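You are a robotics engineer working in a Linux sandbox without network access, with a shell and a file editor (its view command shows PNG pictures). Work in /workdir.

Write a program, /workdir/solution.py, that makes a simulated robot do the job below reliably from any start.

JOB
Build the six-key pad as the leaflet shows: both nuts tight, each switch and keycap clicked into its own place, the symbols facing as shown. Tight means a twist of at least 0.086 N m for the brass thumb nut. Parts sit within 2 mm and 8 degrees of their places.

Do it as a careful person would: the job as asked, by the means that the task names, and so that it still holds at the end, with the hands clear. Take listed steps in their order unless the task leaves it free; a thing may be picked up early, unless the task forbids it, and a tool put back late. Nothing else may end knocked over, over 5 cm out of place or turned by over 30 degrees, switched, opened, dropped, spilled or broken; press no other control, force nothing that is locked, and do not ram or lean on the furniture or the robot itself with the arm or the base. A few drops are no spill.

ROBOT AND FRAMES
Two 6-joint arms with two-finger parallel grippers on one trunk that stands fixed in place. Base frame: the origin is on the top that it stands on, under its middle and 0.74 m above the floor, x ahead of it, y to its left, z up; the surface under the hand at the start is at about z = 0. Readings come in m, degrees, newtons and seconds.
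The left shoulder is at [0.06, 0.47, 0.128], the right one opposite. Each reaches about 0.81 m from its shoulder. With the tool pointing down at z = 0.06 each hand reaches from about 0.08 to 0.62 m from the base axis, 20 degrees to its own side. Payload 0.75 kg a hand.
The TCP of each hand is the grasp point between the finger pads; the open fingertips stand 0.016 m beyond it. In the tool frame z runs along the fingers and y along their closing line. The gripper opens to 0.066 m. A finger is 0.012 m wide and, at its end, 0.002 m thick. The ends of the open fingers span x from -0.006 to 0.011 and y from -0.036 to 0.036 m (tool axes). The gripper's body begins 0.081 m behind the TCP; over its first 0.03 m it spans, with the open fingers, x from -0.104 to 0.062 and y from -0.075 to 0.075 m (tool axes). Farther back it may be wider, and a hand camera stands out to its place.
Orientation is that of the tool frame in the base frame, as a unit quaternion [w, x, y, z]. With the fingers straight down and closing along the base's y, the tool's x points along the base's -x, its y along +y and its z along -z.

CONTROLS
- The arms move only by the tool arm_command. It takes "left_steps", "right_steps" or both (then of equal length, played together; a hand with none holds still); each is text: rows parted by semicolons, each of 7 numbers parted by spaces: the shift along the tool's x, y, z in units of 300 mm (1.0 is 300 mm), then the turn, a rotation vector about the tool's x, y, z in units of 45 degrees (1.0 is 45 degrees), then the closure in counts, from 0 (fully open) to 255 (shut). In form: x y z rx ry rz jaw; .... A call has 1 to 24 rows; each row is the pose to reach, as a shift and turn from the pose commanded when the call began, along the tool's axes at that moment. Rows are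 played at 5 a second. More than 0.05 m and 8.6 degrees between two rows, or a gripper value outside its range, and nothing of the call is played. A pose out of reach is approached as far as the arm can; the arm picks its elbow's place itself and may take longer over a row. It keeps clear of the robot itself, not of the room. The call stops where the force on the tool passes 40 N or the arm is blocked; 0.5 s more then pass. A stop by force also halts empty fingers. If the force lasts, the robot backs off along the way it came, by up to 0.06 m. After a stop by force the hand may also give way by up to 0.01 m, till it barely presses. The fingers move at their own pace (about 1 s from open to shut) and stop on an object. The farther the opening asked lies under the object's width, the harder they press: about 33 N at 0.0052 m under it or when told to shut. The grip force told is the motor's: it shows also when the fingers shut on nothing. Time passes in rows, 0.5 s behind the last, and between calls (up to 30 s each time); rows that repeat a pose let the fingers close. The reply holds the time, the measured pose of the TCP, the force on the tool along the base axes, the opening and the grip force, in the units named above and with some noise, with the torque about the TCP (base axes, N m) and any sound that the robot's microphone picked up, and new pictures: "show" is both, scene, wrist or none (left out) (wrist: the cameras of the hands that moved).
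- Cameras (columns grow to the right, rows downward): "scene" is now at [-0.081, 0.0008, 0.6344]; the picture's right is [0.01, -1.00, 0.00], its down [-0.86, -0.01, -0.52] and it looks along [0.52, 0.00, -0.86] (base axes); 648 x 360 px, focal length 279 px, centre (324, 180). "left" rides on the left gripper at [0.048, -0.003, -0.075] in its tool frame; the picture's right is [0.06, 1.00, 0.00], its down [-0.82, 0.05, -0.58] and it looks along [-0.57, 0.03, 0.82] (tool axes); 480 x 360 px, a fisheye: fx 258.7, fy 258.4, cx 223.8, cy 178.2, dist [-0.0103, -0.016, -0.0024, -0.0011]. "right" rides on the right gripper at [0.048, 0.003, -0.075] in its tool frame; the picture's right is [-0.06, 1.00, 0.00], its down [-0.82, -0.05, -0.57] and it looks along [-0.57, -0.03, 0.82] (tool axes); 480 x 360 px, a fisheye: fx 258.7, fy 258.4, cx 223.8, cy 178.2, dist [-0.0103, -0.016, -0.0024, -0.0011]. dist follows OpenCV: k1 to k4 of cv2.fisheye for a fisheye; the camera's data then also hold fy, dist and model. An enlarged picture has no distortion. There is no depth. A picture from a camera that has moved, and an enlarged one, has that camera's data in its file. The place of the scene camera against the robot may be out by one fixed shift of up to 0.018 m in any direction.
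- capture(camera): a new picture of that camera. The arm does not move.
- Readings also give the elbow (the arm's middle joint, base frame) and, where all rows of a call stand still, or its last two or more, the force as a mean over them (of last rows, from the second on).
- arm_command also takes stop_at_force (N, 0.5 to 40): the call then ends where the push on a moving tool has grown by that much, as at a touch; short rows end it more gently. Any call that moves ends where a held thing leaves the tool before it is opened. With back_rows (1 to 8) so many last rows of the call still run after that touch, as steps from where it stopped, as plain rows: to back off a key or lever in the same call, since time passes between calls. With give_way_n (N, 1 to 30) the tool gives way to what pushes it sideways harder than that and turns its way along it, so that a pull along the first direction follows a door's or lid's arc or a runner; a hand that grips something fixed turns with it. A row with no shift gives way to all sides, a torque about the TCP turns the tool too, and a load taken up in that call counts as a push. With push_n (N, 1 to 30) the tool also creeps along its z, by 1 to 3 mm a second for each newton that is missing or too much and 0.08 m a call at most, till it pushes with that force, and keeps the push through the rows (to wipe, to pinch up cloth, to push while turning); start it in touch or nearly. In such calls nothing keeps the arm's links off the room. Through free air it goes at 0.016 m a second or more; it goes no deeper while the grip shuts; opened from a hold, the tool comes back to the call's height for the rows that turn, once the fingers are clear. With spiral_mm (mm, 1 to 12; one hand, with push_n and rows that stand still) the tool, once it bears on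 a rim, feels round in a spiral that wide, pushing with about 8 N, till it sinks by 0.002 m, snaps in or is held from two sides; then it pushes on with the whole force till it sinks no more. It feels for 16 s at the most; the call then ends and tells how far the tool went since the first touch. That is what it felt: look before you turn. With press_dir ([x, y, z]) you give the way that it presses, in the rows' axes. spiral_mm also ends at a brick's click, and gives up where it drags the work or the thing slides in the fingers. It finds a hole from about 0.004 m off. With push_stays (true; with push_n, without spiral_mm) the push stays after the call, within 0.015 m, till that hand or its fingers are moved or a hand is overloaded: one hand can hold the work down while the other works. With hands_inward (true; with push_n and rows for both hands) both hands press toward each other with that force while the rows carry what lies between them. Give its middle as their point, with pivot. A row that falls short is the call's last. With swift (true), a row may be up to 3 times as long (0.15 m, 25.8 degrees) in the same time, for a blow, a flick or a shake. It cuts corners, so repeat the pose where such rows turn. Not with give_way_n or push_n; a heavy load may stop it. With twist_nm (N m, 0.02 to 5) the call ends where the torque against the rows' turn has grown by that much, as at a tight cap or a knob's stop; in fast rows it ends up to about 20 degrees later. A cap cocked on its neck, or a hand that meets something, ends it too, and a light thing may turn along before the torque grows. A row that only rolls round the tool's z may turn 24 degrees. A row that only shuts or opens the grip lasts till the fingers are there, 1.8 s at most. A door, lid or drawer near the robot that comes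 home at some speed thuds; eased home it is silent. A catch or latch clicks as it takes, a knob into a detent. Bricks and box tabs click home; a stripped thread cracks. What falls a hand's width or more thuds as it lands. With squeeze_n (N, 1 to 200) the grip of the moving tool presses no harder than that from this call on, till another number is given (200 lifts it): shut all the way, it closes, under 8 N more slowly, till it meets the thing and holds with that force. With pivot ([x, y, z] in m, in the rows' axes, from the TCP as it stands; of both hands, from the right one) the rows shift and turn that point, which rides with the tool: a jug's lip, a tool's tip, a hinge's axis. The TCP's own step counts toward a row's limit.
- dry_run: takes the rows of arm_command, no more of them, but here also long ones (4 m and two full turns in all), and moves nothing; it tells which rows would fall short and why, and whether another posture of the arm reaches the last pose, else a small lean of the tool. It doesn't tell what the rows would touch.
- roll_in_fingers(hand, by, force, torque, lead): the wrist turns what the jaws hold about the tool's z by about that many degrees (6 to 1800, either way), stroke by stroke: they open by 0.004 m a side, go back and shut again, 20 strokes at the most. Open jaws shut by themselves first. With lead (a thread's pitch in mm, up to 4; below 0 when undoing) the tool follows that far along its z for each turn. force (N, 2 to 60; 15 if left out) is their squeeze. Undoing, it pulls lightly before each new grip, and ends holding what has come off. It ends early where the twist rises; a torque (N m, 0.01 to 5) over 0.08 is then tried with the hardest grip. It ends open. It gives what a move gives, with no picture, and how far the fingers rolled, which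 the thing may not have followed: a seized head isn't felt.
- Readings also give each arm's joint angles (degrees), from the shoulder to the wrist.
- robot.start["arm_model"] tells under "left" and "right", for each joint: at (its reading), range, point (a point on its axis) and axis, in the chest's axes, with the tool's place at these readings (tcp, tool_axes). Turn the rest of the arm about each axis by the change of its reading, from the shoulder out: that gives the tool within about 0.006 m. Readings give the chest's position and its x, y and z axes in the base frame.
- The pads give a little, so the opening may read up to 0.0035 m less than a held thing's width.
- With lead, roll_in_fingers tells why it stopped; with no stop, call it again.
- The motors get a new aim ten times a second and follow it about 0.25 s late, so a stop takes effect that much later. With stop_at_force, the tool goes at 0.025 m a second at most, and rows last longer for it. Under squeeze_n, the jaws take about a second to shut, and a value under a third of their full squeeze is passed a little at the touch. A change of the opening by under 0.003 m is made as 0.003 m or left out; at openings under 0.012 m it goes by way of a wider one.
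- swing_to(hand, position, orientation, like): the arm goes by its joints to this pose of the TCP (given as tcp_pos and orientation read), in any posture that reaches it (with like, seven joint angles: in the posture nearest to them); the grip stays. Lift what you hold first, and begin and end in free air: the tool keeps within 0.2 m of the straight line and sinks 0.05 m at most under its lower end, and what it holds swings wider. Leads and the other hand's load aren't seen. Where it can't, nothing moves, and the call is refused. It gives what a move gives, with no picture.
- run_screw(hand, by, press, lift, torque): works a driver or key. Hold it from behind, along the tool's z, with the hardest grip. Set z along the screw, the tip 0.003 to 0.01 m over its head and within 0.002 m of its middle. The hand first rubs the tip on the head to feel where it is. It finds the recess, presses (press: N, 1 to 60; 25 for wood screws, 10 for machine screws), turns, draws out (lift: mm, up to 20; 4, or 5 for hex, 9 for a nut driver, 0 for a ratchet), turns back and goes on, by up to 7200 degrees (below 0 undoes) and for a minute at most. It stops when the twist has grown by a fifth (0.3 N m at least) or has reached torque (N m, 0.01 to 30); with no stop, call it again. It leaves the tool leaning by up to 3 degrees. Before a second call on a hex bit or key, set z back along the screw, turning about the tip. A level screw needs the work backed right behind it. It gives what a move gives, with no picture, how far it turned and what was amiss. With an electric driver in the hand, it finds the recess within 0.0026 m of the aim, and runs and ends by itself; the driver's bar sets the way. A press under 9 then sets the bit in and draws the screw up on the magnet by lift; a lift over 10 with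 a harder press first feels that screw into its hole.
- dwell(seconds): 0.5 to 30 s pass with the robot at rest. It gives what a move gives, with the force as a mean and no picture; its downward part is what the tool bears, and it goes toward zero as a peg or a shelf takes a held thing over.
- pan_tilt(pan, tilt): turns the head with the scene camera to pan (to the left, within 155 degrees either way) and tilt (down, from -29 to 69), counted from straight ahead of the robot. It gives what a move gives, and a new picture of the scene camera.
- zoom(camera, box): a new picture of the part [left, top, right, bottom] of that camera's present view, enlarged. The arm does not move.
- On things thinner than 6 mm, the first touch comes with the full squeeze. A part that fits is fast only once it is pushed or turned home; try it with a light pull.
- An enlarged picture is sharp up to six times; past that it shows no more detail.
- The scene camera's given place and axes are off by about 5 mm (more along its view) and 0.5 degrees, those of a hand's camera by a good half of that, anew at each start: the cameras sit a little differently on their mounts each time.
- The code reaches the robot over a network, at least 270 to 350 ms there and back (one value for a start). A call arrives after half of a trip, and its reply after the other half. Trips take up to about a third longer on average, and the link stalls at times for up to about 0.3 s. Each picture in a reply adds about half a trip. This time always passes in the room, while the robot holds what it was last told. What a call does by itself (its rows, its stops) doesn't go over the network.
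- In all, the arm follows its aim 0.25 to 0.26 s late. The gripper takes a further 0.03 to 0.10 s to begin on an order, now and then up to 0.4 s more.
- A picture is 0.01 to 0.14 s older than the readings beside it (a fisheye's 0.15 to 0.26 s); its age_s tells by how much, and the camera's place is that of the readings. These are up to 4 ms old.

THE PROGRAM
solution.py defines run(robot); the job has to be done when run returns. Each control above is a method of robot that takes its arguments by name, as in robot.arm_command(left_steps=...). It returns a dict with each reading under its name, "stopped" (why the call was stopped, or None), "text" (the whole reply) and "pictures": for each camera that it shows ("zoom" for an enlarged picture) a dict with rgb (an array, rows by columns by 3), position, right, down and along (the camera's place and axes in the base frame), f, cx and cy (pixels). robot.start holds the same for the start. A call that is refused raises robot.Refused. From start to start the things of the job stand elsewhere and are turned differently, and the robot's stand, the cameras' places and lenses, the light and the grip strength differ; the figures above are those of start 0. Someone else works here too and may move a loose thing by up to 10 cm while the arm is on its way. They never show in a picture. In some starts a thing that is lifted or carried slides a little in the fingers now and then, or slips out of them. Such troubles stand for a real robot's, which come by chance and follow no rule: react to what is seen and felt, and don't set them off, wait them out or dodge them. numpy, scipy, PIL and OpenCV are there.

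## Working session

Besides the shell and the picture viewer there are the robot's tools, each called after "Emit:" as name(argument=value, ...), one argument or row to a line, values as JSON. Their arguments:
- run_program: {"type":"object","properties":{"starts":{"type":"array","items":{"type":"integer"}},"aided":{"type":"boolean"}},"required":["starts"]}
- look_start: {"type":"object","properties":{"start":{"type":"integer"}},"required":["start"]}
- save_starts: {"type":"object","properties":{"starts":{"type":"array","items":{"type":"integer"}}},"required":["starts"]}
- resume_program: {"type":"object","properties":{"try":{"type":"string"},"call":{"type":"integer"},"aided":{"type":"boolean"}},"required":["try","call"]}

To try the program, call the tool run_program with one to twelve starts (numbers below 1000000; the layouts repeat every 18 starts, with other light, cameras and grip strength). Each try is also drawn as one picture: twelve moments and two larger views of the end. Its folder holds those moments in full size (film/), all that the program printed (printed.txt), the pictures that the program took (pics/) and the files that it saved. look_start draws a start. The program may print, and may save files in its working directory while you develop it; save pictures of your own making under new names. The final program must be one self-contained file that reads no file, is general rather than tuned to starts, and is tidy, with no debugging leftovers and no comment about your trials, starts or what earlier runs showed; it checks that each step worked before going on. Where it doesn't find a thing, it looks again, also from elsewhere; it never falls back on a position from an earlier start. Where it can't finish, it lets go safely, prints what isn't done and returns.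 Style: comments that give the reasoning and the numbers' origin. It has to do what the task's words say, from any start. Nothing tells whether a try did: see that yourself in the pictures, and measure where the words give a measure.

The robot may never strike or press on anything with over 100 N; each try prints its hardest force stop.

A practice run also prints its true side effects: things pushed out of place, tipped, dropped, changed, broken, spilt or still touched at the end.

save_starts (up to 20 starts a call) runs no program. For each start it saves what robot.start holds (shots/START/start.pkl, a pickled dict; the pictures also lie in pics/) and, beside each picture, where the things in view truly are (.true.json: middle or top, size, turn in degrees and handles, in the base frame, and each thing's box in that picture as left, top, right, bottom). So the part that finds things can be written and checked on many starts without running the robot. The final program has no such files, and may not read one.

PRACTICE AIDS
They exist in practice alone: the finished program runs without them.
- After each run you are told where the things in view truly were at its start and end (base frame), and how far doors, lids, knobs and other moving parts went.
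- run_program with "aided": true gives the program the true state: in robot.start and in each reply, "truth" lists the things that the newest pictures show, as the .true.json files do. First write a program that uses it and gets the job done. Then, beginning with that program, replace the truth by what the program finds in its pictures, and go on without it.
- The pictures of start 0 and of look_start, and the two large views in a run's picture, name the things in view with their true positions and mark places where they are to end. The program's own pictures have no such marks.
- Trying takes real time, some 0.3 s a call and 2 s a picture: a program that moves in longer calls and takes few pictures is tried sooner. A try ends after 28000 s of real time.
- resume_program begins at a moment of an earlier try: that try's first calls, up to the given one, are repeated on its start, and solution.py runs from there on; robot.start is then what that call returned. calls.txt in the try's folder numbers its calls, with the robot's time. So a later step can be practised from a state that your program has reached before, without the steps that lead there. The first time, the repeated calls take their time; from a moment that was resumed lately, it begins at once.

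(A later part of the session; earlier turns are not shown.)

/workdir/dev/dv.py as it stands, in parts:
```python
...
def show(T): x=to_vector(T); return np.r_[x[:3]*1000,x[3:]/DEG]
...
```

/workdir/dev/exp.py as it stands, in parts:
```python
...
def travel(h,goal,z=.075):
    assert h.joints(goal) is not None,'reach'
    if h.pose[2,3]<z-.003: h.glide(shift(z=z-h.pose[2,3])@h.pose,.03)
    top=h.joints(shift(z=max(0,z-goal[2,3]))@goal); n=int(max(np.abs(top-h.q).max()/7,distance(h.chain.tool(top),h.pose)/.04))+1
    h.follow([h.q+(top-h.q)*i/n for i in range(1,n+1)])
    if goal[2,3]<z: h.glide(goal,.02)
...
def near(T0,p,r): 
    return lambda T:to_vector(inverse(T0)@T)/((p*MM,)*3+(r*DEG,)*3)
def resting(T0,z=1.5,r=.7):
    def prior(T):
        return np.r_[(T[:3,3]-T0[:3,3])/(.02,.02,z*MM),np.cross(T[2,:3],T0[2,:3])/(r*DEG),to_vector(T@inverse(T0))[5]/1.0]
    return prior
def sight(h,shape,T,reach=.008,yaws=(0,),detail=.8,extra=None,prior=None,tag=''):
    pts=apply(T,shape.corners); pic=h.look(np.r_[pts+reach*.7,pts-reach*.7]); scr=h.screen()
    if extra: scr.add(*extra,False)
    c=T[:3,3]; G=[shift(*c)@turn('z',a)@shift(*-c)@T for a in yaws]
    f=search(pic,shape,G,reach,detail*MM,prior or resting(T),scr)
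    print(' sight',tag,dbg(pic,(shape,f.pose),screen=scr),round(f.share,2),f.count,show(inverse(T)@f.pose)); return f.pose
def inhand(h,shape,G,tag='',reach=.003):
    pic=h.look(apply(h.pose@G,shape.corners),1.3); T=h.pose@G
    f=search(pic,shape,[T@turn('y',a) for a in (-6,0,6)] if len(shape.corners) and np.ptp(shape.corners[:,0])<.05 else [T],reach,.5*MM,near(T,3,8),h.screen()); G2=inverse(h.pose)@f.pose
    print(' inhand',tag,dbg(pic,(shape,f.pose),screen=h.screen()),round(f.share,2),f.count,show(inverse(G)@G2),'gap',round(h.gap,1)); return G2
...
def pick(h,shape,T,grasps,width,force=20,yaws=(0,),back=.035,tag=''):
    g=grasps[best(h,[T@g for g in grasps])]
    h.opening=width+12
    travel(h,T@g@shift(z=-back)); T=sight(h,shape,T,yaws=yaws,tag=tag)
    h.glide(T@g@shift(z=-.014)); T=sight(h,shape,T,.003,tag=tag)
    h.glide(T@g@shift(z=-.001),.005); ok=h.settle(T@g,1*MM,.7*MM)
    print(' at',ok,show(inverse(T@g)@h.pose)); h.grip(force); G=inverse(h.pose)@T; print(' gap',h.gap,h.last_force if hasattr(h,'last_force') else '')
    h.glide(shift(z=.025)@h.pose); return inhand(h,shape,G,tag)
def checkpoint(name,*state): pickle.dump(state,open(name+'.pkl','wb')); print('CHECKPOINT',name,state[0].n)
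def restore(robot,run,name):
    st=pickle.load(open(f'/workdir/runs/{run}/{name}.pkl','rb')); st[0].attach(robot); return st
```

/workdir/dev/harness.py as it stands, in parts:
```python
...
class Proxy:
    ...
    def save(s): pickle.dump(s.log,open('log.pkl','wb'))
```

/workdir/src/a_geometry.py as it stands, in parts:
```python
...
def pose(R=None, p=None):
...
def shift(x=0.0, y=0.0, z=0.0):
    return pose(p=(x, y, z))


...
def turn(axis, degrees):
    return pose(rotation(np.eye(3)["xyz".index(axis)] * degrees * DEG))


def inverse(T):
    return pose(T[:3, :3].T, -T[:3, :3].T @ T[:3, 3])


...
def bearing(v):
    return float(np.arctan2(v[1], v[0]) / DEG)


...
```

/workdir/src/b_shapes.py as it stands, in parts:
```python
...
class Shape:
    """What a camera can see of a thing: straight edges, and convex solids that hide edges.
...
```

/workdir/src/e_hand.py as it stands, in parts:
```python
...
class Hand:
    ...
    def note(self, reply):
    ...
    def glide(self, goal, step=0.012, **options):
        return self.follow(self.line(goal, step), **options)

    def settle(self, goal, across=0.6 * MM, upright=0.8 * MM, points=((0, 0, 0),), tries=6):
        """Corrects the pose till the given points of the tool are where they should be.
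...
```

```bash
cd /workdir && cat src/e_hand.py dev/exp.py dev/harness.py solution.py
```

```text
from d_arm import *


# ---------------------------------------------------------------- one hand: moving, gripping, looking

FULL_GAP = 66.0                         # mm, at a closure of 0 counts
TIPS = shift(3.4 * MM, 0, 15.8 * MM)    # the fingers' ends, from the TCP


class Trouble(Exception):
    """A step did not work out; the text says what was seen or felt."""


class Hand:
    """An arm with its gripper and camera.

    The readings come from the motors and are off by millimetres and degrees, so two chains
    are kept: `told` is what the robot believes, `chain` is calibrated with the camera. Poses
    outside this class are the calibrated ones.
    """

    def __init__(self, robot, side):
        self.robot, self.side = robot, side
        self.told, self.chain = Chain(robot.start, side), Chain(robot.start, side)
        self.shoulder = self.told.points[1]
        self.lens = Picture(robot.start["pictures"][side])
        self.told_camera = inverse(self.told.home) @ self.lens.pose
        self.camera = inverse(TIPS) @ self.told_camera
        self.chain.flange = TIPS
        self.order = None       # the pose last ordered, as the robot counts; None after a stop
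        self.opening = FULL_GAP
        self.note(robot.start)

    def note(self, reply):
        angles = np.array(reply[self.side + "_joint angles"])[JOINTS]
        finer = self.told.solve(reading(reply, self.side), angles)
        self.q = angles if finer is None or np.abs(finer - angles).max() > 1 else finer
        self.pose = self.chain.tool(self.q)
        self.gap = reply[self.side + "_finger_gap"] / MM
        self.force = np.array(reply[self.side + "_wrist_force"])
        return reply

    def joints(self, goal):
        """Joint angles for a pose, with the elbow up and the wrist bent down, or None."""
        toward = goal[:3, 3] - 0.215 * goal[:3, 2] - self.shoulder
        q = np.array([self.told.axes[0, 2] * bearing(toward), 20.0, 55, 0, 100, 0])
        home = self.chain.tool(q)
        q[5] = to_vector(goal @ inverse(home))[3:] @ self.chain.frames(q)[2][5] / DEG
        q = self.chain.solve(goal, q)
        if q is None:
            return None
        q = wrap(q)
        return q if self.headroom(q) > 3 and q[4] > 15 else None

    def headroom(self, q):
        return float(np.minimum(q - self.told.limits[:, 0], self.told.limits[:, 1] - q).min())

    # ---- moving

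    def anchor(self):
        """Rows count from the last order, which a stop leaves unknown: gives a known one again."""
        order = self.told.tool(self.q - self.told.slack(self.q)[0])
        x, y, z, w = Rotation.from_matrix(order[:3, :3]).as_quat()
        try:
            self.note(self.robot.swing_to(hand=self.side, position=order[:3, 3].tolist(), orientation=[w, x, y, z]))
        except self.robot.Refused:
            pass
        self.order = order

    def send(self, orders, **options):
        """Plays joint orders as rows, each within a row's limits of 0.05 m and 8.6 degrees."""
        if self.order is None:
            self.anchor()
        poses, last = [], self.order
        for goal in map(self.told.tool, orders):
            n = int(max(distance(last, goal) / 0.048, angle(last, goal) / 8.3)) + 1
            step = to_vector(inverse(last) @ goal)
            poses += [last @ from_vector(step * i / n) for i in range(1, n + 1)]
            last = goal
        closure = round(255 * (1 - self.opening / FULL_GAP))
        while poses:
            batch, poses = poses[:24], poses[24:]
            steps = (to_vector(inverse(self.order) @ T) / ((0.3,) * 3 + (45 * DEG,) * 3) for T in batch)
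            rows = ";".join(" ".join(f"{v:.6f}" for v in step) + f" {closure}" for step in steps)
            reply = self.note(self.robot.arm_command(**{self.side + "_steps": rows}, **options))
            self.order = batch[-1]
            if reply["stopped"]:
                self.order = self.told.tool(self.q - self.told.slack(self.q)[0])
                break
        return reply

    def follow(self, path, **options):
        """Leads the joints along a path, ordering ahead of it by their sag and friction."""
        orders, last = [], self.q
        for q in path:
            sag, friction = self.told.slack(q)
            orders.append(q - sag + friction * np.clip((q - last) / 0.1, -1, 1))
            last = q
        return self.send(orders, **options)

    def press(self, goal, *newtons):
        """Bears straight down at `goal` with each force for a row.

        The soft joints are springs: each is ordered ahead by what its share of the force bends it.
        An order that simply lies deeper would also shove sideways, by half as much.
        """
        q = self.chain.solve(goal, self.q)
        sag, friction = self.told.slack(q)
        levers = -self.chain.jacobian(q)[1][2] / DEG * (0, 1, 1, 0, 0, 0)
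        return self.send([q - sag + (friction * np.sign(levers) + GIVE * levers * force) * (force > 0)
                          for force in newtons])

    def line(self, goal, step):
        """The joint path of a straight move, `step` metres a row."""
        n = int(max(distance(self.pose, goal) / step, angle(self.pose, goal) / 6)) + 1
        twist, path = to_vector(inverse(self.pose) @ goal), [self.q]
        for i in range(1, n + 1):
            q = self.chain.solve(self.pose @ from_vector(twist * i / n), path[-1])
            if q is None or self.headroom(q) < 0:
                raise Trouble("a straight move leaves the arm's reach")
            path.append(q)
        return path[1:]

    def glide(self, goal, step=0.012, **options):
        return self.follow(self.line(goal, step), **options)

    def settle(self, goal, across=0.6 * MM, upright=0.8 * MM, points=((0, 0, 0),), tries=6):
        """Corrects the pose till the given points of the tool are where they should be.

        The joints stick and slip by 0.1 to 0.2 degrees, so each try lands anew within about 0.5 mm.
        """
        for attempt in range(tries + 1):
            miss = apply(goal, points) - apply(self.pose, points)
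            good = np.linalg.norm(miss[:, :2], axis=1).max() < across and np.abs(miss[:, 2]).max() < upright
            if good or attempt == tries:
                return good
            self.glide(goal)

    def hold(self, rows=1, **options):
        """Repeats the last order, as while the fingers move."""
        if self.order is None:
            self.anchor()
        return self.send([self.told.solve(self.order, self.q)] * rows, **options)

    def open(self, gap):
        self.opening = min(gap, FULL_GAP)
        return self.hold()

    def grip(self, newtons):
        self.opening = 0.0
        return self.hold(squeeze_n=newtons)

    # ---- looking

    def placed(self, data):
        """A picture of this hand's camera with the calibrated pose; it also is the newest reading."""
        picture = Picture(data)
        q = self.told.solve(picture.pose @ inverse(self.told_camera), self.q)
        self.q = self.q if q is None else q
        self.pose = self.chain.tool(self.q)
        picture.pose = self.pose @ self.camera
        return picture

    def look(self, points=None, margin=1.15):
        """The whole view, or an enlarged one of the points (sharp up to six times: 80 pixels)."""
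        if points is None:
            return self.placed(self.robot.capture(camera=self.side)["pictures"][self.side])
        pixels = self.lens.pixels(apply(inverse(self.pose @ self.camera), points))
        size = np.array([self.lens.width, self.lens.height])
        low, high = pixels.min(0).clip(0, size), pixels.max(0).clip(0, size)
        half = np.clip((high - low).max() / 2 * margin, 40, 150)
        middle = np.clip((low + high) / 2, half + 1, size - half - 1)
        box = np.r_[middle - half, middle + half].tolist()
        return self.placed(self.robot.zoom(camera=self.side, box=box)["pictures"]["zoom"])

    def screen(self):
        return Shape().add(finger_screen(self.gap), self.pose, edges=False)

    # ---- calibration

    def find_fingers(self):
        """The camera sits about 3 mm off its given place; the fingers' outline shows where."""
        fingers = finger_shape(self.gap)
        picture = self.look(apply(self.pose, fingers.edges[:, :3]), 1.5)
        picture.pose = self.camera
        guesses = [shift(*self.camera[:3, 2] * depth * MM) for depth in range(-8, 9, 2)]
        fit = search(picture, fingers, guesses, 10 * MM, 0.6 * MM,
                     lambda T: to_vector(T) / ((3 * MM,) * 3 + (0.3 * DEG,) * 3))
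        if fit.share > 0.75:
            self.camera = inverse(fit.pose) @ self.camera
        return fit.share > 0.75

    # How large each error tends to be: joint zeros (degrees), the arm's stand, the fingers.
    ERRORS = np.r_[0.8, 0.7, 0.7, 2.3, 1.0, 3.0, [2.5 * MM] * 3, [0.5 * DEG] * 3,
                   0.5 * MM, 0.5 * MM, 1.2 * MM, [0.3 * DEG] * 3]

    def set_errors(self, x):
        x = x * self.ERRORS
        self.chain.offsets = x[:6]
        self.chain.mount = shift(*self.shoulder) @ from_vector(x[6:12]) @ shift(*-self.shoulder)
        self.chain.flange = TIPS @ from_vector(x[12:])
        self.pose = self.chain.tool(self.q)

    def calibrate(self, sightings, pad):
        """Finds the arm's errors that make all sightings agree on one base that lies flat on the table.

        A sighting is the joint angles, the base's pose in the camera's frame and that fit's information.
        Returns the base's pose and each sighting's misfit in standard deviations.
        """
        roots = [3 * np.linalg.cholesky(information + np.eye(6)).T for _, _, information in sightings]

        def base(x):
            return pad @ shift(*x[18:20] * 8 * MM) @ turn("z", x[20])

        def misfits(x):
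            self.set_errors(x[:18])
            return np.array([root @ to_vector(inverse(self.chain.tool(q) @ self.camera @ view) @ base(x))
                             for (q, view, _), root in zip(sightings, roots)])

        x, weights = np.zeros(21), np.ones(len(sightings))
        for _ in range(5):
            now = misfits(x)
            J = np.stack([((misfits(x + step * 1e-4) - now) * weights[:, None]).ravel() / 1e-4 for step in np.eye(21)], 1)
            x = x - np.linalg.solve(J.T @ J + np.eye(21), J.T @ (now * weights[:, None]).ravel() + x)
            sizes = np.sqrt((misfits(x) ** 2).mean(1))
            weights = 1 / np.sqrt(1 + (sizes / 2) ** 2)
        return base(x), sizes
from harness import *
from e_hand import *
B=base_shape(); BOARD=board_shape(); PLATE=plate_shape(); NUT=nut_shape(); SW=switch_shape(); CAPS={k:cap_shape(v) for k,v in SYMBOLS.items()}
NP=[0]
def dbg(pic,*items,screen=None):
    im=None
    for (sh,T),c in zip(items,((255,0,255),(0,255,255),(255,255,0))): im=draw(pic,sh,T,im,c,screen=screen,step=5)
    NP[0]+=1; cv2.imwrite('d%03d.png'%NP[0],(im if im is not None else pic.rgb)[...,::-1]); return NP[0]
def travel(h,goal,z=.075):
    assert h.joints(goal) is not None,'reach'
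    if h.pose[2,3]<z-.003: h.glide(shift(z=z-h.pose[2,3])@h.pose,.03)
    top=h.joints(shift(z=max(0,z-goal[2,3]))@goal); n=int(max(np.abs(top-h.q).max()/7,distance(h.chain.tool(top),h.pose)/.04))+1
    h.follow([h.q+(top-h.q)*i/n for i in range(1,n+1)])
    if goal[2,3]<z: h.glide(goal,.02)
def calibrate(h,pad):
    S=[]; out=bearing(pad[:3,3]-h.shoulder); pad0=pad
    for yaw,pitch,roll in [(0,0,0),(-45,10,-15),(-100,-10,15),(-150,0,0),(45,-15,15),(100,10,-15),(150,0,10),(0,-15,0)]:
        R=turn('z',out+yaw)@DOWN@turn('y',pitch)@turn('x',roll)
        for d,ax in ((.18,-.42),(.22,-.42),(.26,-.3),(.26,-.6)):
            goal=shift(*(pad[:3,3]+[0,0,.015]-R[:3,:3]@(h.camera[:3,3]+d*unit(np.array([ax,0,.91])))))@R
            if h.joints(goal) is not None and np.linalg.norm(goal[:2,3])>.17 and goal[0,3]<.4: break
        else: continue
        travel(h,goal); pic=h.look(apply(pad,B.corners))
        G=[shift(z=z)@pad@turn('z',a) for a in (range(-12,13,3) if len(S)<3 else (-3,0,3)) for z in ((-.015,0,.015) if len(S)<3 else (0,))]
        f=search(pic,B,G,.04 if len(S)<3 else .015,2.5*MM,screen=h.screen(),tries=5)
        if f.share>.5: S.append((h.q,inverse(pic.pose)@f.pose,f.information)); pad,sz=h.calibrate(S,pad0)
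    print('cal',sz,h.chain.offsets,show(h.chain.flange))
    return pad
def park(h): travel(h,shift(.3,.47 if h.side=='left' else -.47,.2)@DOWN)
def setup(robot):
    R=Proxy(robot); H={s:Hand(R,s) for s in('left','right')}
    for s,h in H.items(): park(h); h.find_fingers()
    R.capture(camera='scene'); t=R.truth['keypad base']; pad=shift(*t['centre'][:2])@turn('z',t['yaw']); pads={}
    for s in('right','left'):
        pads[s]=calibrate(H[s],pad)
        if s=='right': park(H[s])
    return R,H,pads
def tpose(R,name,zc):
    t=R.truth[name]; return shift(*t['centre'])@turn('z',t['yaw'])@turn('y',t['tilt'])@shift(z=-zc*MM)
def near(T0,p,r): 
    return lambda T:to_vector(inverse(T0)@T)/((p*MM,)*3+(r*DEG,)*3)
def resting(T0,z=1.5,r=.7):
    def prior(T):
        return np.r_[(T[:3,3]-T0[:3,3])/(.02,.02,z*MM),np.cross(T[2,:3],T0[2,:3])/(r*DEG),to_vector(T@inverse(T0))[5]/1.0]
    return prior
def sight(h,shape,T,reach=.008,yaws=(0,),detail=.8,extra=None,prior=None,tag=''):
    pts=apply(T,shape.corners); pic=h.look(np.r_[pts+reach*.7,pts-reach*.7]); scr=h.screen()
    if extra: scr.add(*extra,False)
    c=T[:3,3]; G=[shift(*c)@turn('z',a)@shift(*-c)@T for a in yaws]
    f=search(pic,shape,G,reach,detail*MM,prior or resting(T),scr)
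    print(' sight',tag,dbg(pic,(shape,f.pose),screen=scr),round(f.share,2),f.count,show(inverse(T)@f.pose)); return f.pose
def inhand(h,shape,G,tag='',reach=.003):
    pic=h.look(apply(h.pose@G,shape.corners),1.3); T=h.pose@G
    f=search(pic,shape,[T@turn('y',a) for a in (-6,0,6)] if len(shape.corners) and np.ptp(shape.corners[:,0])<.05 else [T],reach,.5*MM,near(T,3,8),h.screen()); G2=inverse(h.pose)@f.pose
    print(' inhand',tag,dbg(pic,(shape,f.pose),screen=h.screen()),round(f.share,2),f.count,show(inverse(G)@G2),'gap',round(h.gap,1)); return G2
def best(h,options):
    c=[(abs(q[5])+abs(q[3]),i) for i,T in enumerate(options) for q in [h.joints(T)] if q is not None]
    return min(c)[1]
def pick(h,shape,T,grasps,width,force=20,yaws=(0,),back=.035,tag=''):
    g=grasps[best(h,[T@g for g in grasps])]
    h.opening=width+12
    travel(h,T@g@shift(z=-back)); T=sight(h,shape,T,yaws=yaws,tag=tag)
    h.glide(T@g@shift(z=-.014)); T=sight(h,shape,T,.003,tag=tag)
    h.glide(T@g@shift(z=-.001),.005); ok=h.settle(T@g,1*MM,.7*MM)
    print(' at',ok,show(inverse(T@g)@h.pose)); h.grip(force); G=inverse(h.pose)@T; print(' gap',h.gap,h.last_force if hasattr(h,'last_force') else '')
    h.glide(shift(z=.025)@h.pose); return inhand(h,shape,G,tag)
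def checkpoint(name,*state): pickle.dump(state,open(name+'.pkl','wb')); print('CHECKPOINT',name,state[0].n)
def restore(robot,run,name):
    st=pickle.load(open(f'/workdir/runs/{run}/{name}.pkl','rb')); st[0].attach(robot); return st
"""dev proxy: logs calls, checkpoints"""
from dv import *
class Proxy:
    def __init__(s,robot): s._r=robot; s.start=robot.start; s.Refused=robot.Refused; s.n=0; s.log=[('start',{},robot.start)]; s.t=0; s.truth={}; s.see(robot.start)
    def see(s,r):
        s.t=r.get('time',s.t)
        t=r.get('truth')
        if t:
            seen=set()
            for x in (t if isinstance(t,list) else t['things']):
                k=x['name']+('2' if x['name'] in seen else ''); seen.add(x['name']); s.truth[k]=x
    def __getattr__(s,name):
        if name.startswith('_'): raise AttributeError(name)
        def f(**k):
            try: r=getattr(s._r,name)(**k)
            except s.Refused as e: print('REFUSED',name,e); raise
            s.n+=1; s.see(r); s.log.append((name,k,{a:b for a,b in r.items() if a!='pictures'}))
            extra=[l for l in r.get('text','').split('\n') if l and not l.startswith(('time','left_','right_','chest','head','left joints','right joints'))] if name not in('zoom','capture') else []
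            if r.get('stopped') or extra: print(f'  [{s.n} {s.t:.0f}s] {name}',r.get('stopped') or '',extra)
            return r
        return f
    def __getstate__(s): return {'n':s.n,'t':s.t,'truth':s.truth}
    def __setstate__(s,d): s.__dict__.update(d); s.log=[]
    def attach(s,robot): s._r=robot; s.Refused=robot.Refused; s.start=robot.start
    def save(s): pickle.dump(s.log,open('log.pkl','wb'))
import sys; sys.path.insert(0,'/workdir/dev')
from exp import *
def strip(R,h,pad,name,shape,zc,zg,seat,under,flips):
    T=tpose(R,name,zc)
    G=pick(h,shape,T,[turn('z',a)@shift(z=zg*MM)@DOWN for a in(0,180)],32,25,yaws=(-2,0,2),tag=name)
    places=[pad@shift(z=seat*MM)@turn('z',a) for a in flips]; k=best(h,[P@inverse(G) for P in places]); rel=inverse(pad)@places[k]
    travel(h,shift(z=.06)@pad@rel@inverse(G),.085)
    G=inhand(h,shape,G); pad=sight(h,under,pad,.004,extra=(shape,h.pose@G),tag='pad',prior=resting(pad,1,.3))
    top=(STUD_TOP-seat)*MM
    h.glide(shift(z=top+.008)@pad@rel@inverse(G)); pad2=sight(h,under,pad,.002,extra=(shape,h.pose@G),tag='pad',prior=near(pad,.5,.2))
    goal=pad2@rel@inverse(G); holes=apply(G,[[-.075,0,0],[.075,0,0]])
    ok=h.settle(shift(z=top+.002)@goal,.5*MM,1*MM,holes,10); print('settled',ok,(apply(inverse(pad2)@h.pose,holes))*1e3)
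    h.glide(shift(z=top-.005)@goal,.003); print('down',(apply(inverse(pad2)@h.pose,holes))*1e3,h.force)
    G2=inhand(h,shape,G)
    h.glide(shift(z=.001)@goal,.003); print('down',(apply(inverse(pad2)@h.pose,holes))*1e3,h.force)
    G2=inhand(h,shape,G)
    h.open(42); h.glide(shift(z=.05)@h.pose); sight(h,shape,pad2@rel,.004,prior=near(pad2@rel,10,10),tag='seated'); return sight(h,Shape().add(under).add(shape,rel),pad2,.004)
def run(robot):
    R,H,pads=setup(robot); checkpoint('cal',R,H,pads)
    pads['left']=strip(R,H['left'],pads['left'],'keypad circuit board',BOARD,2.4,-2,SEAT_Z,B,(0,)); park(H['left'])
    checkpoint('board',R,H,pads)
    pads['right']=strip(R,H['right'],pads['right'],'switch plate',PLATE,2.5,1,SEAT_Z+1.6,Shape().add(B).add(BOARD,shift(z=SEAT_Z*MM)),(0,180))
    checkpoint('plate',R,H,pads)
    R.save()
```

```bash
cd /workdir && cat dev/dv.py && ls runs | tail -5 && ls runs/016_start105 && cat runs/016_start105/printed.txt | tail -50 && cat shots/15/pics/000_scene.true.json | head -c 5000
```

```text
"""dev helpers"""
import sys,pickle,json,glob,os
sys.path.insert(0,'/workdir/src')
from c_vision import *
np.set_printoptions(precision=2,suppress=True,linewidth=200)
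def show(T): x=to_vector(T); return np.r_[x[:3]*1000,x[3:]/DEG]
def draw(pic,sh,T,img=None,col=(255,0,255),k=1,screen=None,step=3):
    img=cv2.resize(pic.rgb,None,fx=k,fy=k,interpolation=cv2.INTER_CUBIC) if img is None else img
    for u in (Outline(pic,sh,T,step,screen).pixels+.5)*k-.5: cv2.circle(img,(int(round(u[0]*16)),int(round(u[1]*16))),6,col,-1,cv2.LINE_AA,4)
    return img
def grid(imgs,out,cols=3,scale=1):
    h=max(i.shape[0] for i in imgs);w=max(i.shape[1] for i in imgs);M=np.zeros((h*((len(imgs)+cols-1)//cols),w*cols,3),np.uint8)
    for k,i in enumerate(imgs): M[k//cols*h:k//cols*h+i.shape[0],k%cols*w:k%cols*w+i.shape[1]]=i
    if scale!=1: M=cv2.resize(M,None,fx=scale,fy=scale,interpolation=cv2.INTER_AREA)
    cv2.imwrite('/workdir/pics/'+out,M[...,::-1])
def log(run): return pickle.load(open(glob.glob(f'/workdir/runs/{run}*/log.pkl')[0],'rb'))
def truth(n):
    out={}
    for m in (n%18,n%18+18,n%18+36):
        for f in glob.glob(f'/workdir/shots/{m}/pics/*.true.json'):
            for t in json.load(open(f))['things']:
                k=t['name']
                if k in out and np.linalg.norm(np.subtract(out[k]['centre'],t['centre']))>.01: k+='2'
                out[k]=t
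    return out
def tcp(r,s):
    q=r[s+'_orientation']; return pose(Rotation.from_quat([*q[1:],q[0]]).as_matrix(),r[s+'_tcp_pos'])
def bundle(groups,make,par,free,rounds=(4,3,2),prior=None,pw=0.3,screen=None):
    """groups: list of dict(pics=[(pic,arg)],T=pose,T0=); make(arg,**par)->Shape. Linearised joint solve."""
    for r in rounds:
        for it in range(2):
            H=np.eye(len(free))*pw**2; g=np.zeros(len(free)); back=[]; shares=[]
            for G in groups:
                Js=[];Ps=[];rs=[];ws=[]
                for pic,arg in G['pics']:
                    sh=make(arg,**par); o=Outline(pic,sh,G['T'],screen=G.get('screen'))
                    if len(o.points)<5: continue
                    o.match(r); res,J=o.misfit(G['T']); e=sh.edges[o.edge]; d=e[:,3:6]-e[:,:3]; t=((o.points-e[:,:3])*d).sum(1)/(d*d).sum(1)
                    cols=[]
                    for k in free:
                        key=(str(arg),k)
                        e2=make(arg,**{**par,k:par[k]+1e-3}).edges[o.edge]
                        dp=(e2[:,:3]+(e2[:,3:6]-e2[:,:3])*t[:,None]-o.points)/1e-3
                        cols.append((J[:,:3]*dp).sum(1))
                    Js.append(J);Ps.append(np.stack(cols,1));rs.append(res);ws.append(o.weights/(1+(res/max(.5,r*.3))**2)); shares.append(np.mean((np.abs(res)<1)*np.minimum(1,o.weights/.4)))
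                J,P,res,w=map(np.concatenate,(Js,Ps,rs,ws))
                L=np.diag(1/np.array(prior or (.05,.05,.05,1,1,1))**2)*10
                A=J.T@(J*w[:,None])+L; b=J.T@(res*w)-(L@to_vector(inverse(G['T0'])@G['T']) if 'T0' in G else 0); Bm=J.T@(P*w[:,None]); Ai=np.linalg.inv(A)
                H+=P.T@(P*w[:,None])-Bm.T@Ai@Bm; g+=P.T@(res*w)-Bm.T@Ai@b; back.append((Ai,b,Bm))
            x=np.linalg.solve(H,g); par={**par,**{k:par[k]+v for k,v in zip(free,x)}}
            for G,(Ai,b,Bm) in zip(groups,back): G['T']=G['T']@from_vector(Ai@(b-Bm@x))
    print({k:(round(float(par[k]),2),round(float(s),2)) for k,s in zip(free,np.sqrt(np.diag(np.linalg.inv(H))))},'share',np.round(np.percentile(shares,[0,25,50,100]),2))
    return par
013_start100
013_start103
014_start105
015_start105
016_start105
board.pkl
cal.pkl
calls.txt
d001.png
d002.png
d003.png
d004.png
d005.png
d006.png
d007.png
d008.png
d009.png
d010.png
d011.png
d012.png
d013.png
d014.png
d015.png
d016.png
d017.png
d018.png
d019.png
d020.png
film
film.png
log.pkl
pics
plate.pkl
printed.txt
solution.py
cal [1.37 1.84 0.96 1.14 1.74 0.89] [-0.39 -0.14  0.19  2.31  0.18 -2.42] [ 2.93 -0.33 16.03 -0.06 -0.03 -0.02]
cal [3.79 1.2  1.85 1.33 1.59 1.95 1.96] [-0.11 -0.01 -0.34  0.1   0.87  1.72] [ 3.44  0.67 15.83 -0.12 -0.11 -0.03]
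CHECKPOINT cal 36
 sight keypad circuit board 1 0.94 359 [-1.04 -8.24  0.47 -0.01 -0.01 -0.55]
 sight keypad circuit board 2 0.92 356 [ 0.22  0.02 -0.13  0.    0.01 -0.01]
 at True [ 0.27 -0.65  0.27  0.13  0.09  0.12]
 gap 30.9 
 inhand keypad circuit board 3 0.96 365 [ 0.29 -0.16  0.11 -0.18 -0.18 -0.14] gap 30.9
 inhand  4 0.91 366 [ 0.01  0.   -0.04  0.04 -0.01 -0.01] gap 30.9
 sight pad 5 0.89 288 [-0.26  0.35  0.12 -0.01 -0.01 -0.03]
 sight pad 6 0.82 256 [-0.06  0.01 -0.05 -0.01  0.01 -0.01]
settled False [[-74.2    0.69  34.81]
 [ 75.8    0.99  34.66]]
down [[-74.23  -0.14  26.3 ]
 [ 75.77  -0.26  26.33]] [ 0.7 -1.5  2.2]
 inhand  7 0.93 365 [-0.01 -0.02  0.06 -0.24 -0.04 -0.01] gap 30.9
down [[-75.07  -0.2   19.81]
 [ 74.93  -0.32  19.62]] [ 0.5 -2.1  1.8]
 inhand  8 0.94 365 [-0.01 -0.02  0.06 -0.05 -0.06 -0.03] gap 30.9
 sight seated 9 0.95 353 [-0.4  -0.84 -0.38 -0.12 -0.17 -0.01]
 sight  10 0.88 803 [-0.31 -0.4  -0.53  0.74 -0.36 -0.01]
CHECKPOINT board 73
 sight switch plate 11 0.99 350 [-2.5  -1.82 -0.09  0.    0.05 -0.51]
 sight switch plate 12 1.0 367 [ 0.25 -0.3  -0.15  0.01  0.   -0.  ]
 at True [-0.24 -0.12 -0.52  0.11  0.01 -0.1 ]
 gap 31.6 
 inhand switch plate 13 0.97 389 [-0.63  0.15  0.49  0.58  0.44  0.06] gap 31.6
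 inhand  14 0.98 388 [ 0.01 -0.05  0.01 -0.31 -0.03  0.02] gap 31.6
 sight pad 15 0.86 335 [ 0.17 -0.19 -0.   -0.02  0.02  0.01]
 sight pad 16 0.83 299 [ 0.03  0.24 -0.   -0.01 -0.01  0.02]
settled False [[-74.38   0.42  31.57]
 [ 75.62   0.19  31.91]]
down [[-74.9   -0.17  24.37]
 [ 75.1   -0.51  24.73]] [0.9 2.  2.1]
 inhand  17 1.0 390 [-0.01  0.03  0.   -0.2  -0.07  0.02] gap 31.6
down [[-75.3   -0.02  21.07]
 [ 74.7   -0.39  21.43]] [0.7 1.2 2.2]
 inhand  18 0.99 393 [-0.01  0.03 -0.01 -0.31 -0.04  0.02] gap 31.6
 sight seated 19 0.99 360 [ 0.21 -0.68  0.3   0.24 -0.01  0.  ]
 sight  20 0.93 802 [-0.05 -0.24 -0.02  0.78  0.2  -0.01]
CHECKPOINT plate 108
{"time_s": 0.0, "things": [{"name": "keypad base", "centre": [0.265, 0.011, 0.016], "size": [0.19, 0.084, 0.031], "yaw": -88.0, "tilt": 0, "foot_top_z": [0.0, 0.031], "box": [329, 206, 399, 247]}, {"name": "keypad circuit board", "centre": [0.36, 0.226, 0.016], "size": [0.17, 0.05, 0.005], "yaw": -91.0, "tilt": 0, "foot_top_z": [0.014, 0.019], "box": [277, 170, 330, 194]}, {"name": "switch plate", "centre": [0.348, -0.218, 0.017], "size": [0.17, 0.032, 0.005], "yaw": -89.0, "tilt": 0, "foot_top_z": [0.014, 0.019], "box": [418, 208, 481, 233]}, {"name": "brass thumb nut", "centre": [0.435, -0.025, 0.006], "size": [0.018, 0.018, 0.012], "yaw": 0.0, "tilt": 0, "foot_top_z": [0.0, 0.012]}, {"name": "brass thumb nut", "centre": [0.355, -0.023, 0.006], "size": [0.018, 0.018, 0.012], "yaw": 155.0, "tilt": 0, "foot_top_z": [0.0, 0.012], "box": [378, 199, 384, 206]}, {"name": "red key switch", "centre": [0.169, 0.346, 0.008], "size": [0.016, 0.016, 0.019], "yaw": -101.0, "tilt": 101, "foot_top_z": [-0.002, 0.017], "box": [239, 220, 246, 227]}, {"name": "yellow key switch", "centre": [0.19, 0.146, 0.008], "size": [0.016, 0.016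, 0.019], "yaw": -99.0, "tilt": 101, "foot_top_z": [-0.002, 0.017], "box": [308, 232, 314, 239]}, {"name": "blue key switch", "centre": [0.341, 0.387, 0.008], "size": [0.016, 0.016, 0.019], "yaw": 75.0, "tilt": 101, "foot_top_z": [-0.002, 0.017]}, {"name": "brown key switch", "centre": [0.179, -0.024, 0.008], "size": [0.016, 0.016, 0.019], "yaw": 49.0, "tilt": 101, "foot_top_z": [-0.002, 0.017], "box": [367, 253, 374, 261]}, {"name": "green key switch", "centre": [0.371, 0.08, 0.008], "size": [0.016, 0.016, 0.019], "yaw": 54.0, "tilt": 101, "foot_top_z": [-0.002, 0.017]}, {"name": "purple key switch", "centre": [0.416, 0.201, 0.008], "size": [0.016, 0.016, 0.019], "yaw": -38.0, "tilt": 101, "foot_top_z": [-0.002, 0.017]}, {"name": "white keycap", "centre": [0.225, -0.154, 0.006], "size": [0.018, 0.018, 0.011], "yaw": 2.0, "tilt": 0, "foot_top_z": [0.0, 0.011], "box": [418, 251, 426, 260]}, {"name": "teal keycap", "centre": [0.17, -0.273, 0.006], "size": [0.018, 0.018, 0.011], "yaw": -116.0, "tilt": 0, "foot_top_z": [0.0, 0.011], "box": [464, 285, 476, 296]}, {"name": "grey keycap", "centre": [0.207, -0.227, 0.006], "size": [0.018, 0.018, 0.011], "yaw": -130.0, "tilt": 0, "foot_top_z": [0.0, 0.011], "box": [445, 265, 456, 275]}, {"name": "orange keycap", "centre": [0.388, -0.095, 0.006], "size": [0.018, 0.018, 0.011], "yaw": -50.0, "tilt": 0, "foot_top_z": [0.0, 0.011], "box": [401, 196, 410, 204]}, {"name": "black keycap", "centre": [0.132, 0.075, 0.006], "size": [0.018, 0.018, 0.011], "yaw": 134.0, "tilt": 0, "foot_top_z": [0.0, 0.011], "box": [325, 259, 334, 269]}]}
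```

Emit:
look_start(
  start=105,
)

```text
time: 0.0
left_tcp_pos: [0.3304, 0.1219, 0.2123]
left_orientation: [-0.005, 0.003, 1.0, 0.007]
left_wrist_force: [1.0, -1.0, -0.1]
left_wrist_torque: [-0.03, -0.03, 0.0]
left_finger_gap: 0.066
left_gripper_force: 0.0
left_joint angles: [52.1, 16.9, 0.0, 70.3, 0.0, 93.8, 51.8]
left_elbow: [0.1492, 0.356, 0.398]
right_tcp_pos: [0.3237, -0.1401, 0.2404]
right_orientation: [-0.003, -0.002, 1.0, -0.006]
right_wrist_force: [0.0, -0.4, -1.4]
right_wrist_torque: [0.03, 0.02, -0.02]
right_finger_gap: 0.066
right_gripper_force: 0.0
right_joint angles: [51.4, 13.4, 0.0, 70.1, -0.1, 97.4, 51.1]
right_elbow: [0.139, -0.37, 0.4061]
chest position: [0.0001, -0.0002, 0.1278]
chest axes: [[1.0, 0.0, 0.0], [0.0, 1.0, 0.0], [0.0, 0.0, 1.0]]
head pan, tilt: [17.6, 59.8]
pictures: runs/017_start105/pics/000_scene.png, runs/017_start105/pics/000_right.png, runs/017_start105/pics/000_left.png
```

View /workdir/runs/017_start105/pics/000_scene.png

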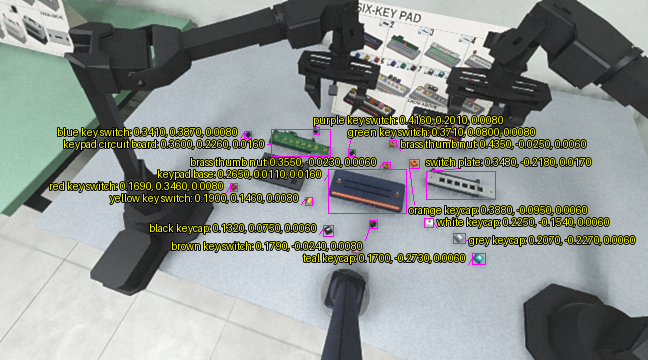

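View /workdir/runs/016_start105/film.png

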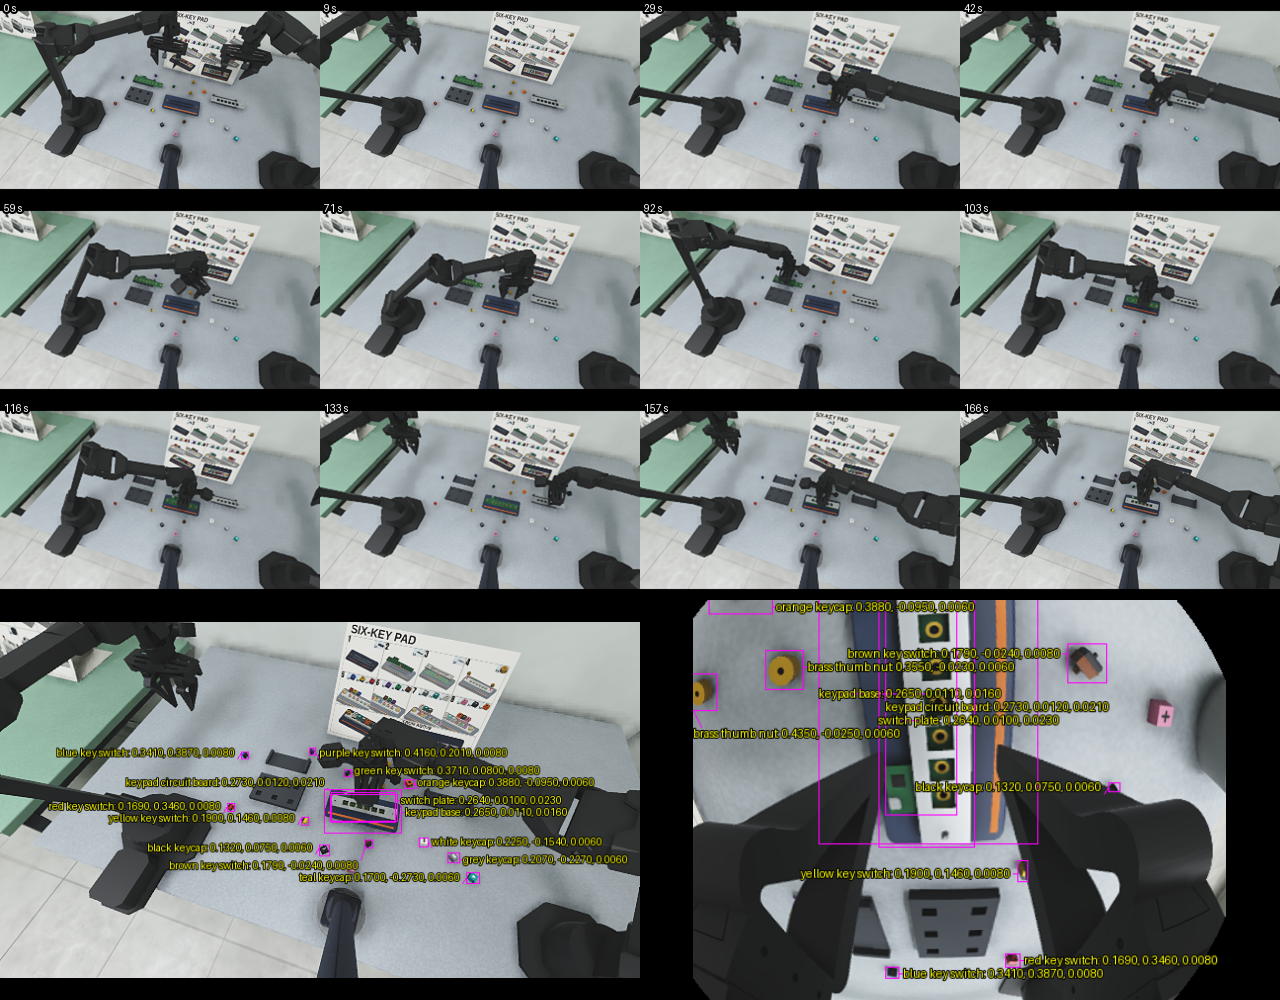

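```bash
cd /workdir && cat > solution.py <<'EOF'
import sys; sys.path.insert(0,'/workdir/dev')
from exp import *
STACK=Shape().add(B).add(BOARD,shift(z=SEAT_Z*MM),False).add(PLATE,shift(z=(SEAT_Z+1.6)*MM),False)
def run(robot):
    R,H,pads=restore(robot,'016_start105','plate'); h=H['right']; pad=pads['right']
    pad=sight(h,STACK,pad,.004,prior=resting(pad,1,.3),tag='pad')
    axis=inverse(h.chain.flange)[:3,3]*(1,1,0); print('axis',axis*1e3)
    T=shift(.355,-.023)
    G=pick(h,NUT,T,[turn('z',a)@shift(z=4*MM)@DOWN@shift(-axis[0]) for a in range(0,360,30)],18,20,tag='nut')
    print('G',show(G))
    stud=shift(75*MM,0,STUD_TOP*MM)
    Rz=pose(h.pose[:3,:3])
    def goal(z): 
        p=(pad@stud)[:3,3]+[0,0,z]; g=turn('z',bearing(-Rz[:3,0]))@DOWN
        return shift(*(p-g[:3,:3]@G[:3,3]))@g
    travel(h,goal(.025),.085); pad=sight(h,STACK,pad,.003,extra=(NUT,h.pose@G),prior=resting(pad,1,.3),tag='pad')
    G=inhand(h,NUT,G)
    h.glide(goal(.004),.006); ok=h.settle(goal(.002),.5*MM,1*MM,[G[:3,3]],8); print(ok,show(inverse(pad@stud)@h.pose@G))
    checkpoint('overstud',R,H,pad,G)
    h.glide(goal(-.003),.002); print(show(inverse(pad@stud)@h.pose@G),h.force); G=inhand(h,NUT,G)
    checkpoint('onstud',R,H,pad,G)
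    for i in range(4):
        r=h.note(R.roll_in_fingers(hand='right',by=360,force=15,lead=.7)); print(show(inverse(pad@stud)@h.pose@G),h.force,h.gap)
        T=pad@stud@shift(z=-.002); sight(h,NUT,T,.003,prior=near(T,3,3),tag='nut')
    R.save()
EOF
```

```text
(no output)
```

Emit:
resume_program(
  try="016_start105",
  call=108,
  aided=true,
)

```text
start 105: the program ran to its end; ended at 330 s after 31 calls; force stops 0; side effects: none; picture: runs/018_start105/film.png
truly, at the start (base frame, m): keypad base middle [0.265, 0.011, 0.016], turned -88.0 degrees; keypad circuit board middle [0.36, 0.226, 0.016], turned -91.0 degrees; switch plate middle [0.348, -0.218, 0.017], turned -89.0 degrees; brass thumb nut middle [0.435, -0.025, 0.006], turned 0.0 degrees; brass thumb nut middle [0.355, -0.023, 0.006], turned 155.0 degrees; red key switch middle [0.169, 0.346, 0.008], turned -101.0 degrees; yellow key switch middle [0.19, 0.146, 0.008], turned -99.0 degrees; blue key switch middle [0.341, 0.387, 0.008], turned 75.0 degrees; brown key switch middle [0.179, -0.024, 0.008], turned 49.0 degrees; green key switch middle [0.371, 0.08, 0.008], turned 54.0 degrees; purple key switch middle [0.416, 0.201, 0.008], turned -38.0 degrees; white keycap middle [0.225, -0.154, 0.006], turned 2.0 degrees; teal keycap middle [0.17, -0.273, 0.006], turned -116.0 degrees; grey keycap middle [0.207, -0.227, 0.006], turned -130.0 degrees; orange keycap middle [0.388, -0.095, 0.006], turned -50.0 degrees; black keycap middle [0.132, 0.075, 0.006], turned 134.0 degrees
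truly, at the end (base frame, m): keypad base middle [0.261, 0.006, 0.016], turned -91.0 degrees; keypad circuit board middle [0.27, 0.006, 0.021], turned -90.0 degrees; switch plate middle [0.261, 0.006, 0.023], turned -90.0 degrees; brass thumb nut middle [0.435, -0.025, 0.006], turned 0.0 degrees; brass thumb nut middle [0.26, -0.069, 0.033], turned -119.0 degrees; red key switch middle [0.169, 0.346, 0.008], turned -101.0 degrees; yellow key switch middle [0.19, 0.146, 0.008], turned -99.0 degrees; blue key switch middle [0.341, 0.387, 0.008], turned 75.0 degrees; brown key switch middle [0.179, -0.024, 0.008], turned 49.0 degrees; green key switch middle [0.371, 0.08, 0.008], turned 54.0 degrees; purple key switch middle [0.416, 0.201, 0.008], turned -38.0 degrees; white keycap middle [0.225, -0.154, 0.006], turned 2.0 degrees; teal keycap middle [0.17, -0.273, 0.006], turned -116.0 degrees; grey keycap middle [0.207, -0.227, 0.006], turned -130.0 degrees; orange keycap middle [0.388, -0.095, 0.006], turned -50.0 degrees; black keycap middle [0.132, 0.075, 0.006], turned 134.0 degrees
 sight pad 1 0.95 428 [-0.22  0.2  -0.06 -0.04  0.02 -0.04]
axis [-2.94  0.35 -0.  ]
 sight nut 2 0.87 216 [-1.79  0.92  0.24  0.04  0.01  4.74]
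 sight nut 3 0.86 274 [ 0.07  0.04  0.62  0.03 -0.05 -0.2 ]
 at True [ 0.43 -0.49 -0.43  0.07  0.26 -0.05]
 gap 17.2 
 inhand nut 4 0.93 259 [ 0.87  0.35  0.41  0.31 -0.23  0.38] gap 17.0
G [ -4.    -0.1    3.4  -89.33 155.77  -0.56]
 sight pad 5 0.89 263 [ 2.69  0.21  0.08 -0.01 -0.02  0.08]
 inhand  6 0.95 259 [ 0.    0.01 -0.03 -0.02  0.04  0.  ] gap 17.0
True [ 0.38 -0.16  1.27 -0.2   0.76 92.52]
CHECKPOINT overstud 129
[ 0.58 -0.38  0.37 -0.2   0.76 92.61] [-2.  -4.2 10.6]
 inhand  7 0.97 223 [ 0.08  0.22 -0.1  -0.28 -0.05 -5.18] gap 16.0
CHECKPOINT onstud 131
  [132 234s] roll_in_fingers  ['fingers rolled: 360.0', 'strokes: 6']
[  0.88  -1.63  -2.21  -0.17  -0.6  -31.46] [ 1.9  3.6 -0.8] 26.2
 sight nut 8 0.78 304 [ 0.56 -1.44  1.36 -0.27 -0.22 -0.62]
  [134 268s] roll_in_fingers  ['fingers rolled: 360.0', 'strokes: 4']
[  2.72  -4.24  -4.77  -0.14  -0.95 -30.34] [-0.3 -1.5  0.3] 26.0
 sight nut 9 0.17 303 [ 0.56 -2.64 -2.69  0.22  0.35 -0.39]
  [136 295s] roll_in_fingers  ['fingers rolled: 360.0', 'strokes: 3']
[  3.87  -4.44  -6.46  -0.2   -1.16 -30.09] [1.5 2.1 0.6] 26.2
 sight nut 10 0.08 318 [-0.67 -3.45 -0.16 -0.17 -0.18 -0.12]
  [138 330s] roll_in_fingers  ['fingers rolled: 360.0', 'strokes: 3']
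[  4.73  -6.44  -5.4   -0.5   -1.77 -28.88] [-0.6 -1.7  0.5] 46.199999999999996
 sight nut 11 0.07 306 [ 0.99 -1.36 -0.44 -0.54  0.62  0.02]
```

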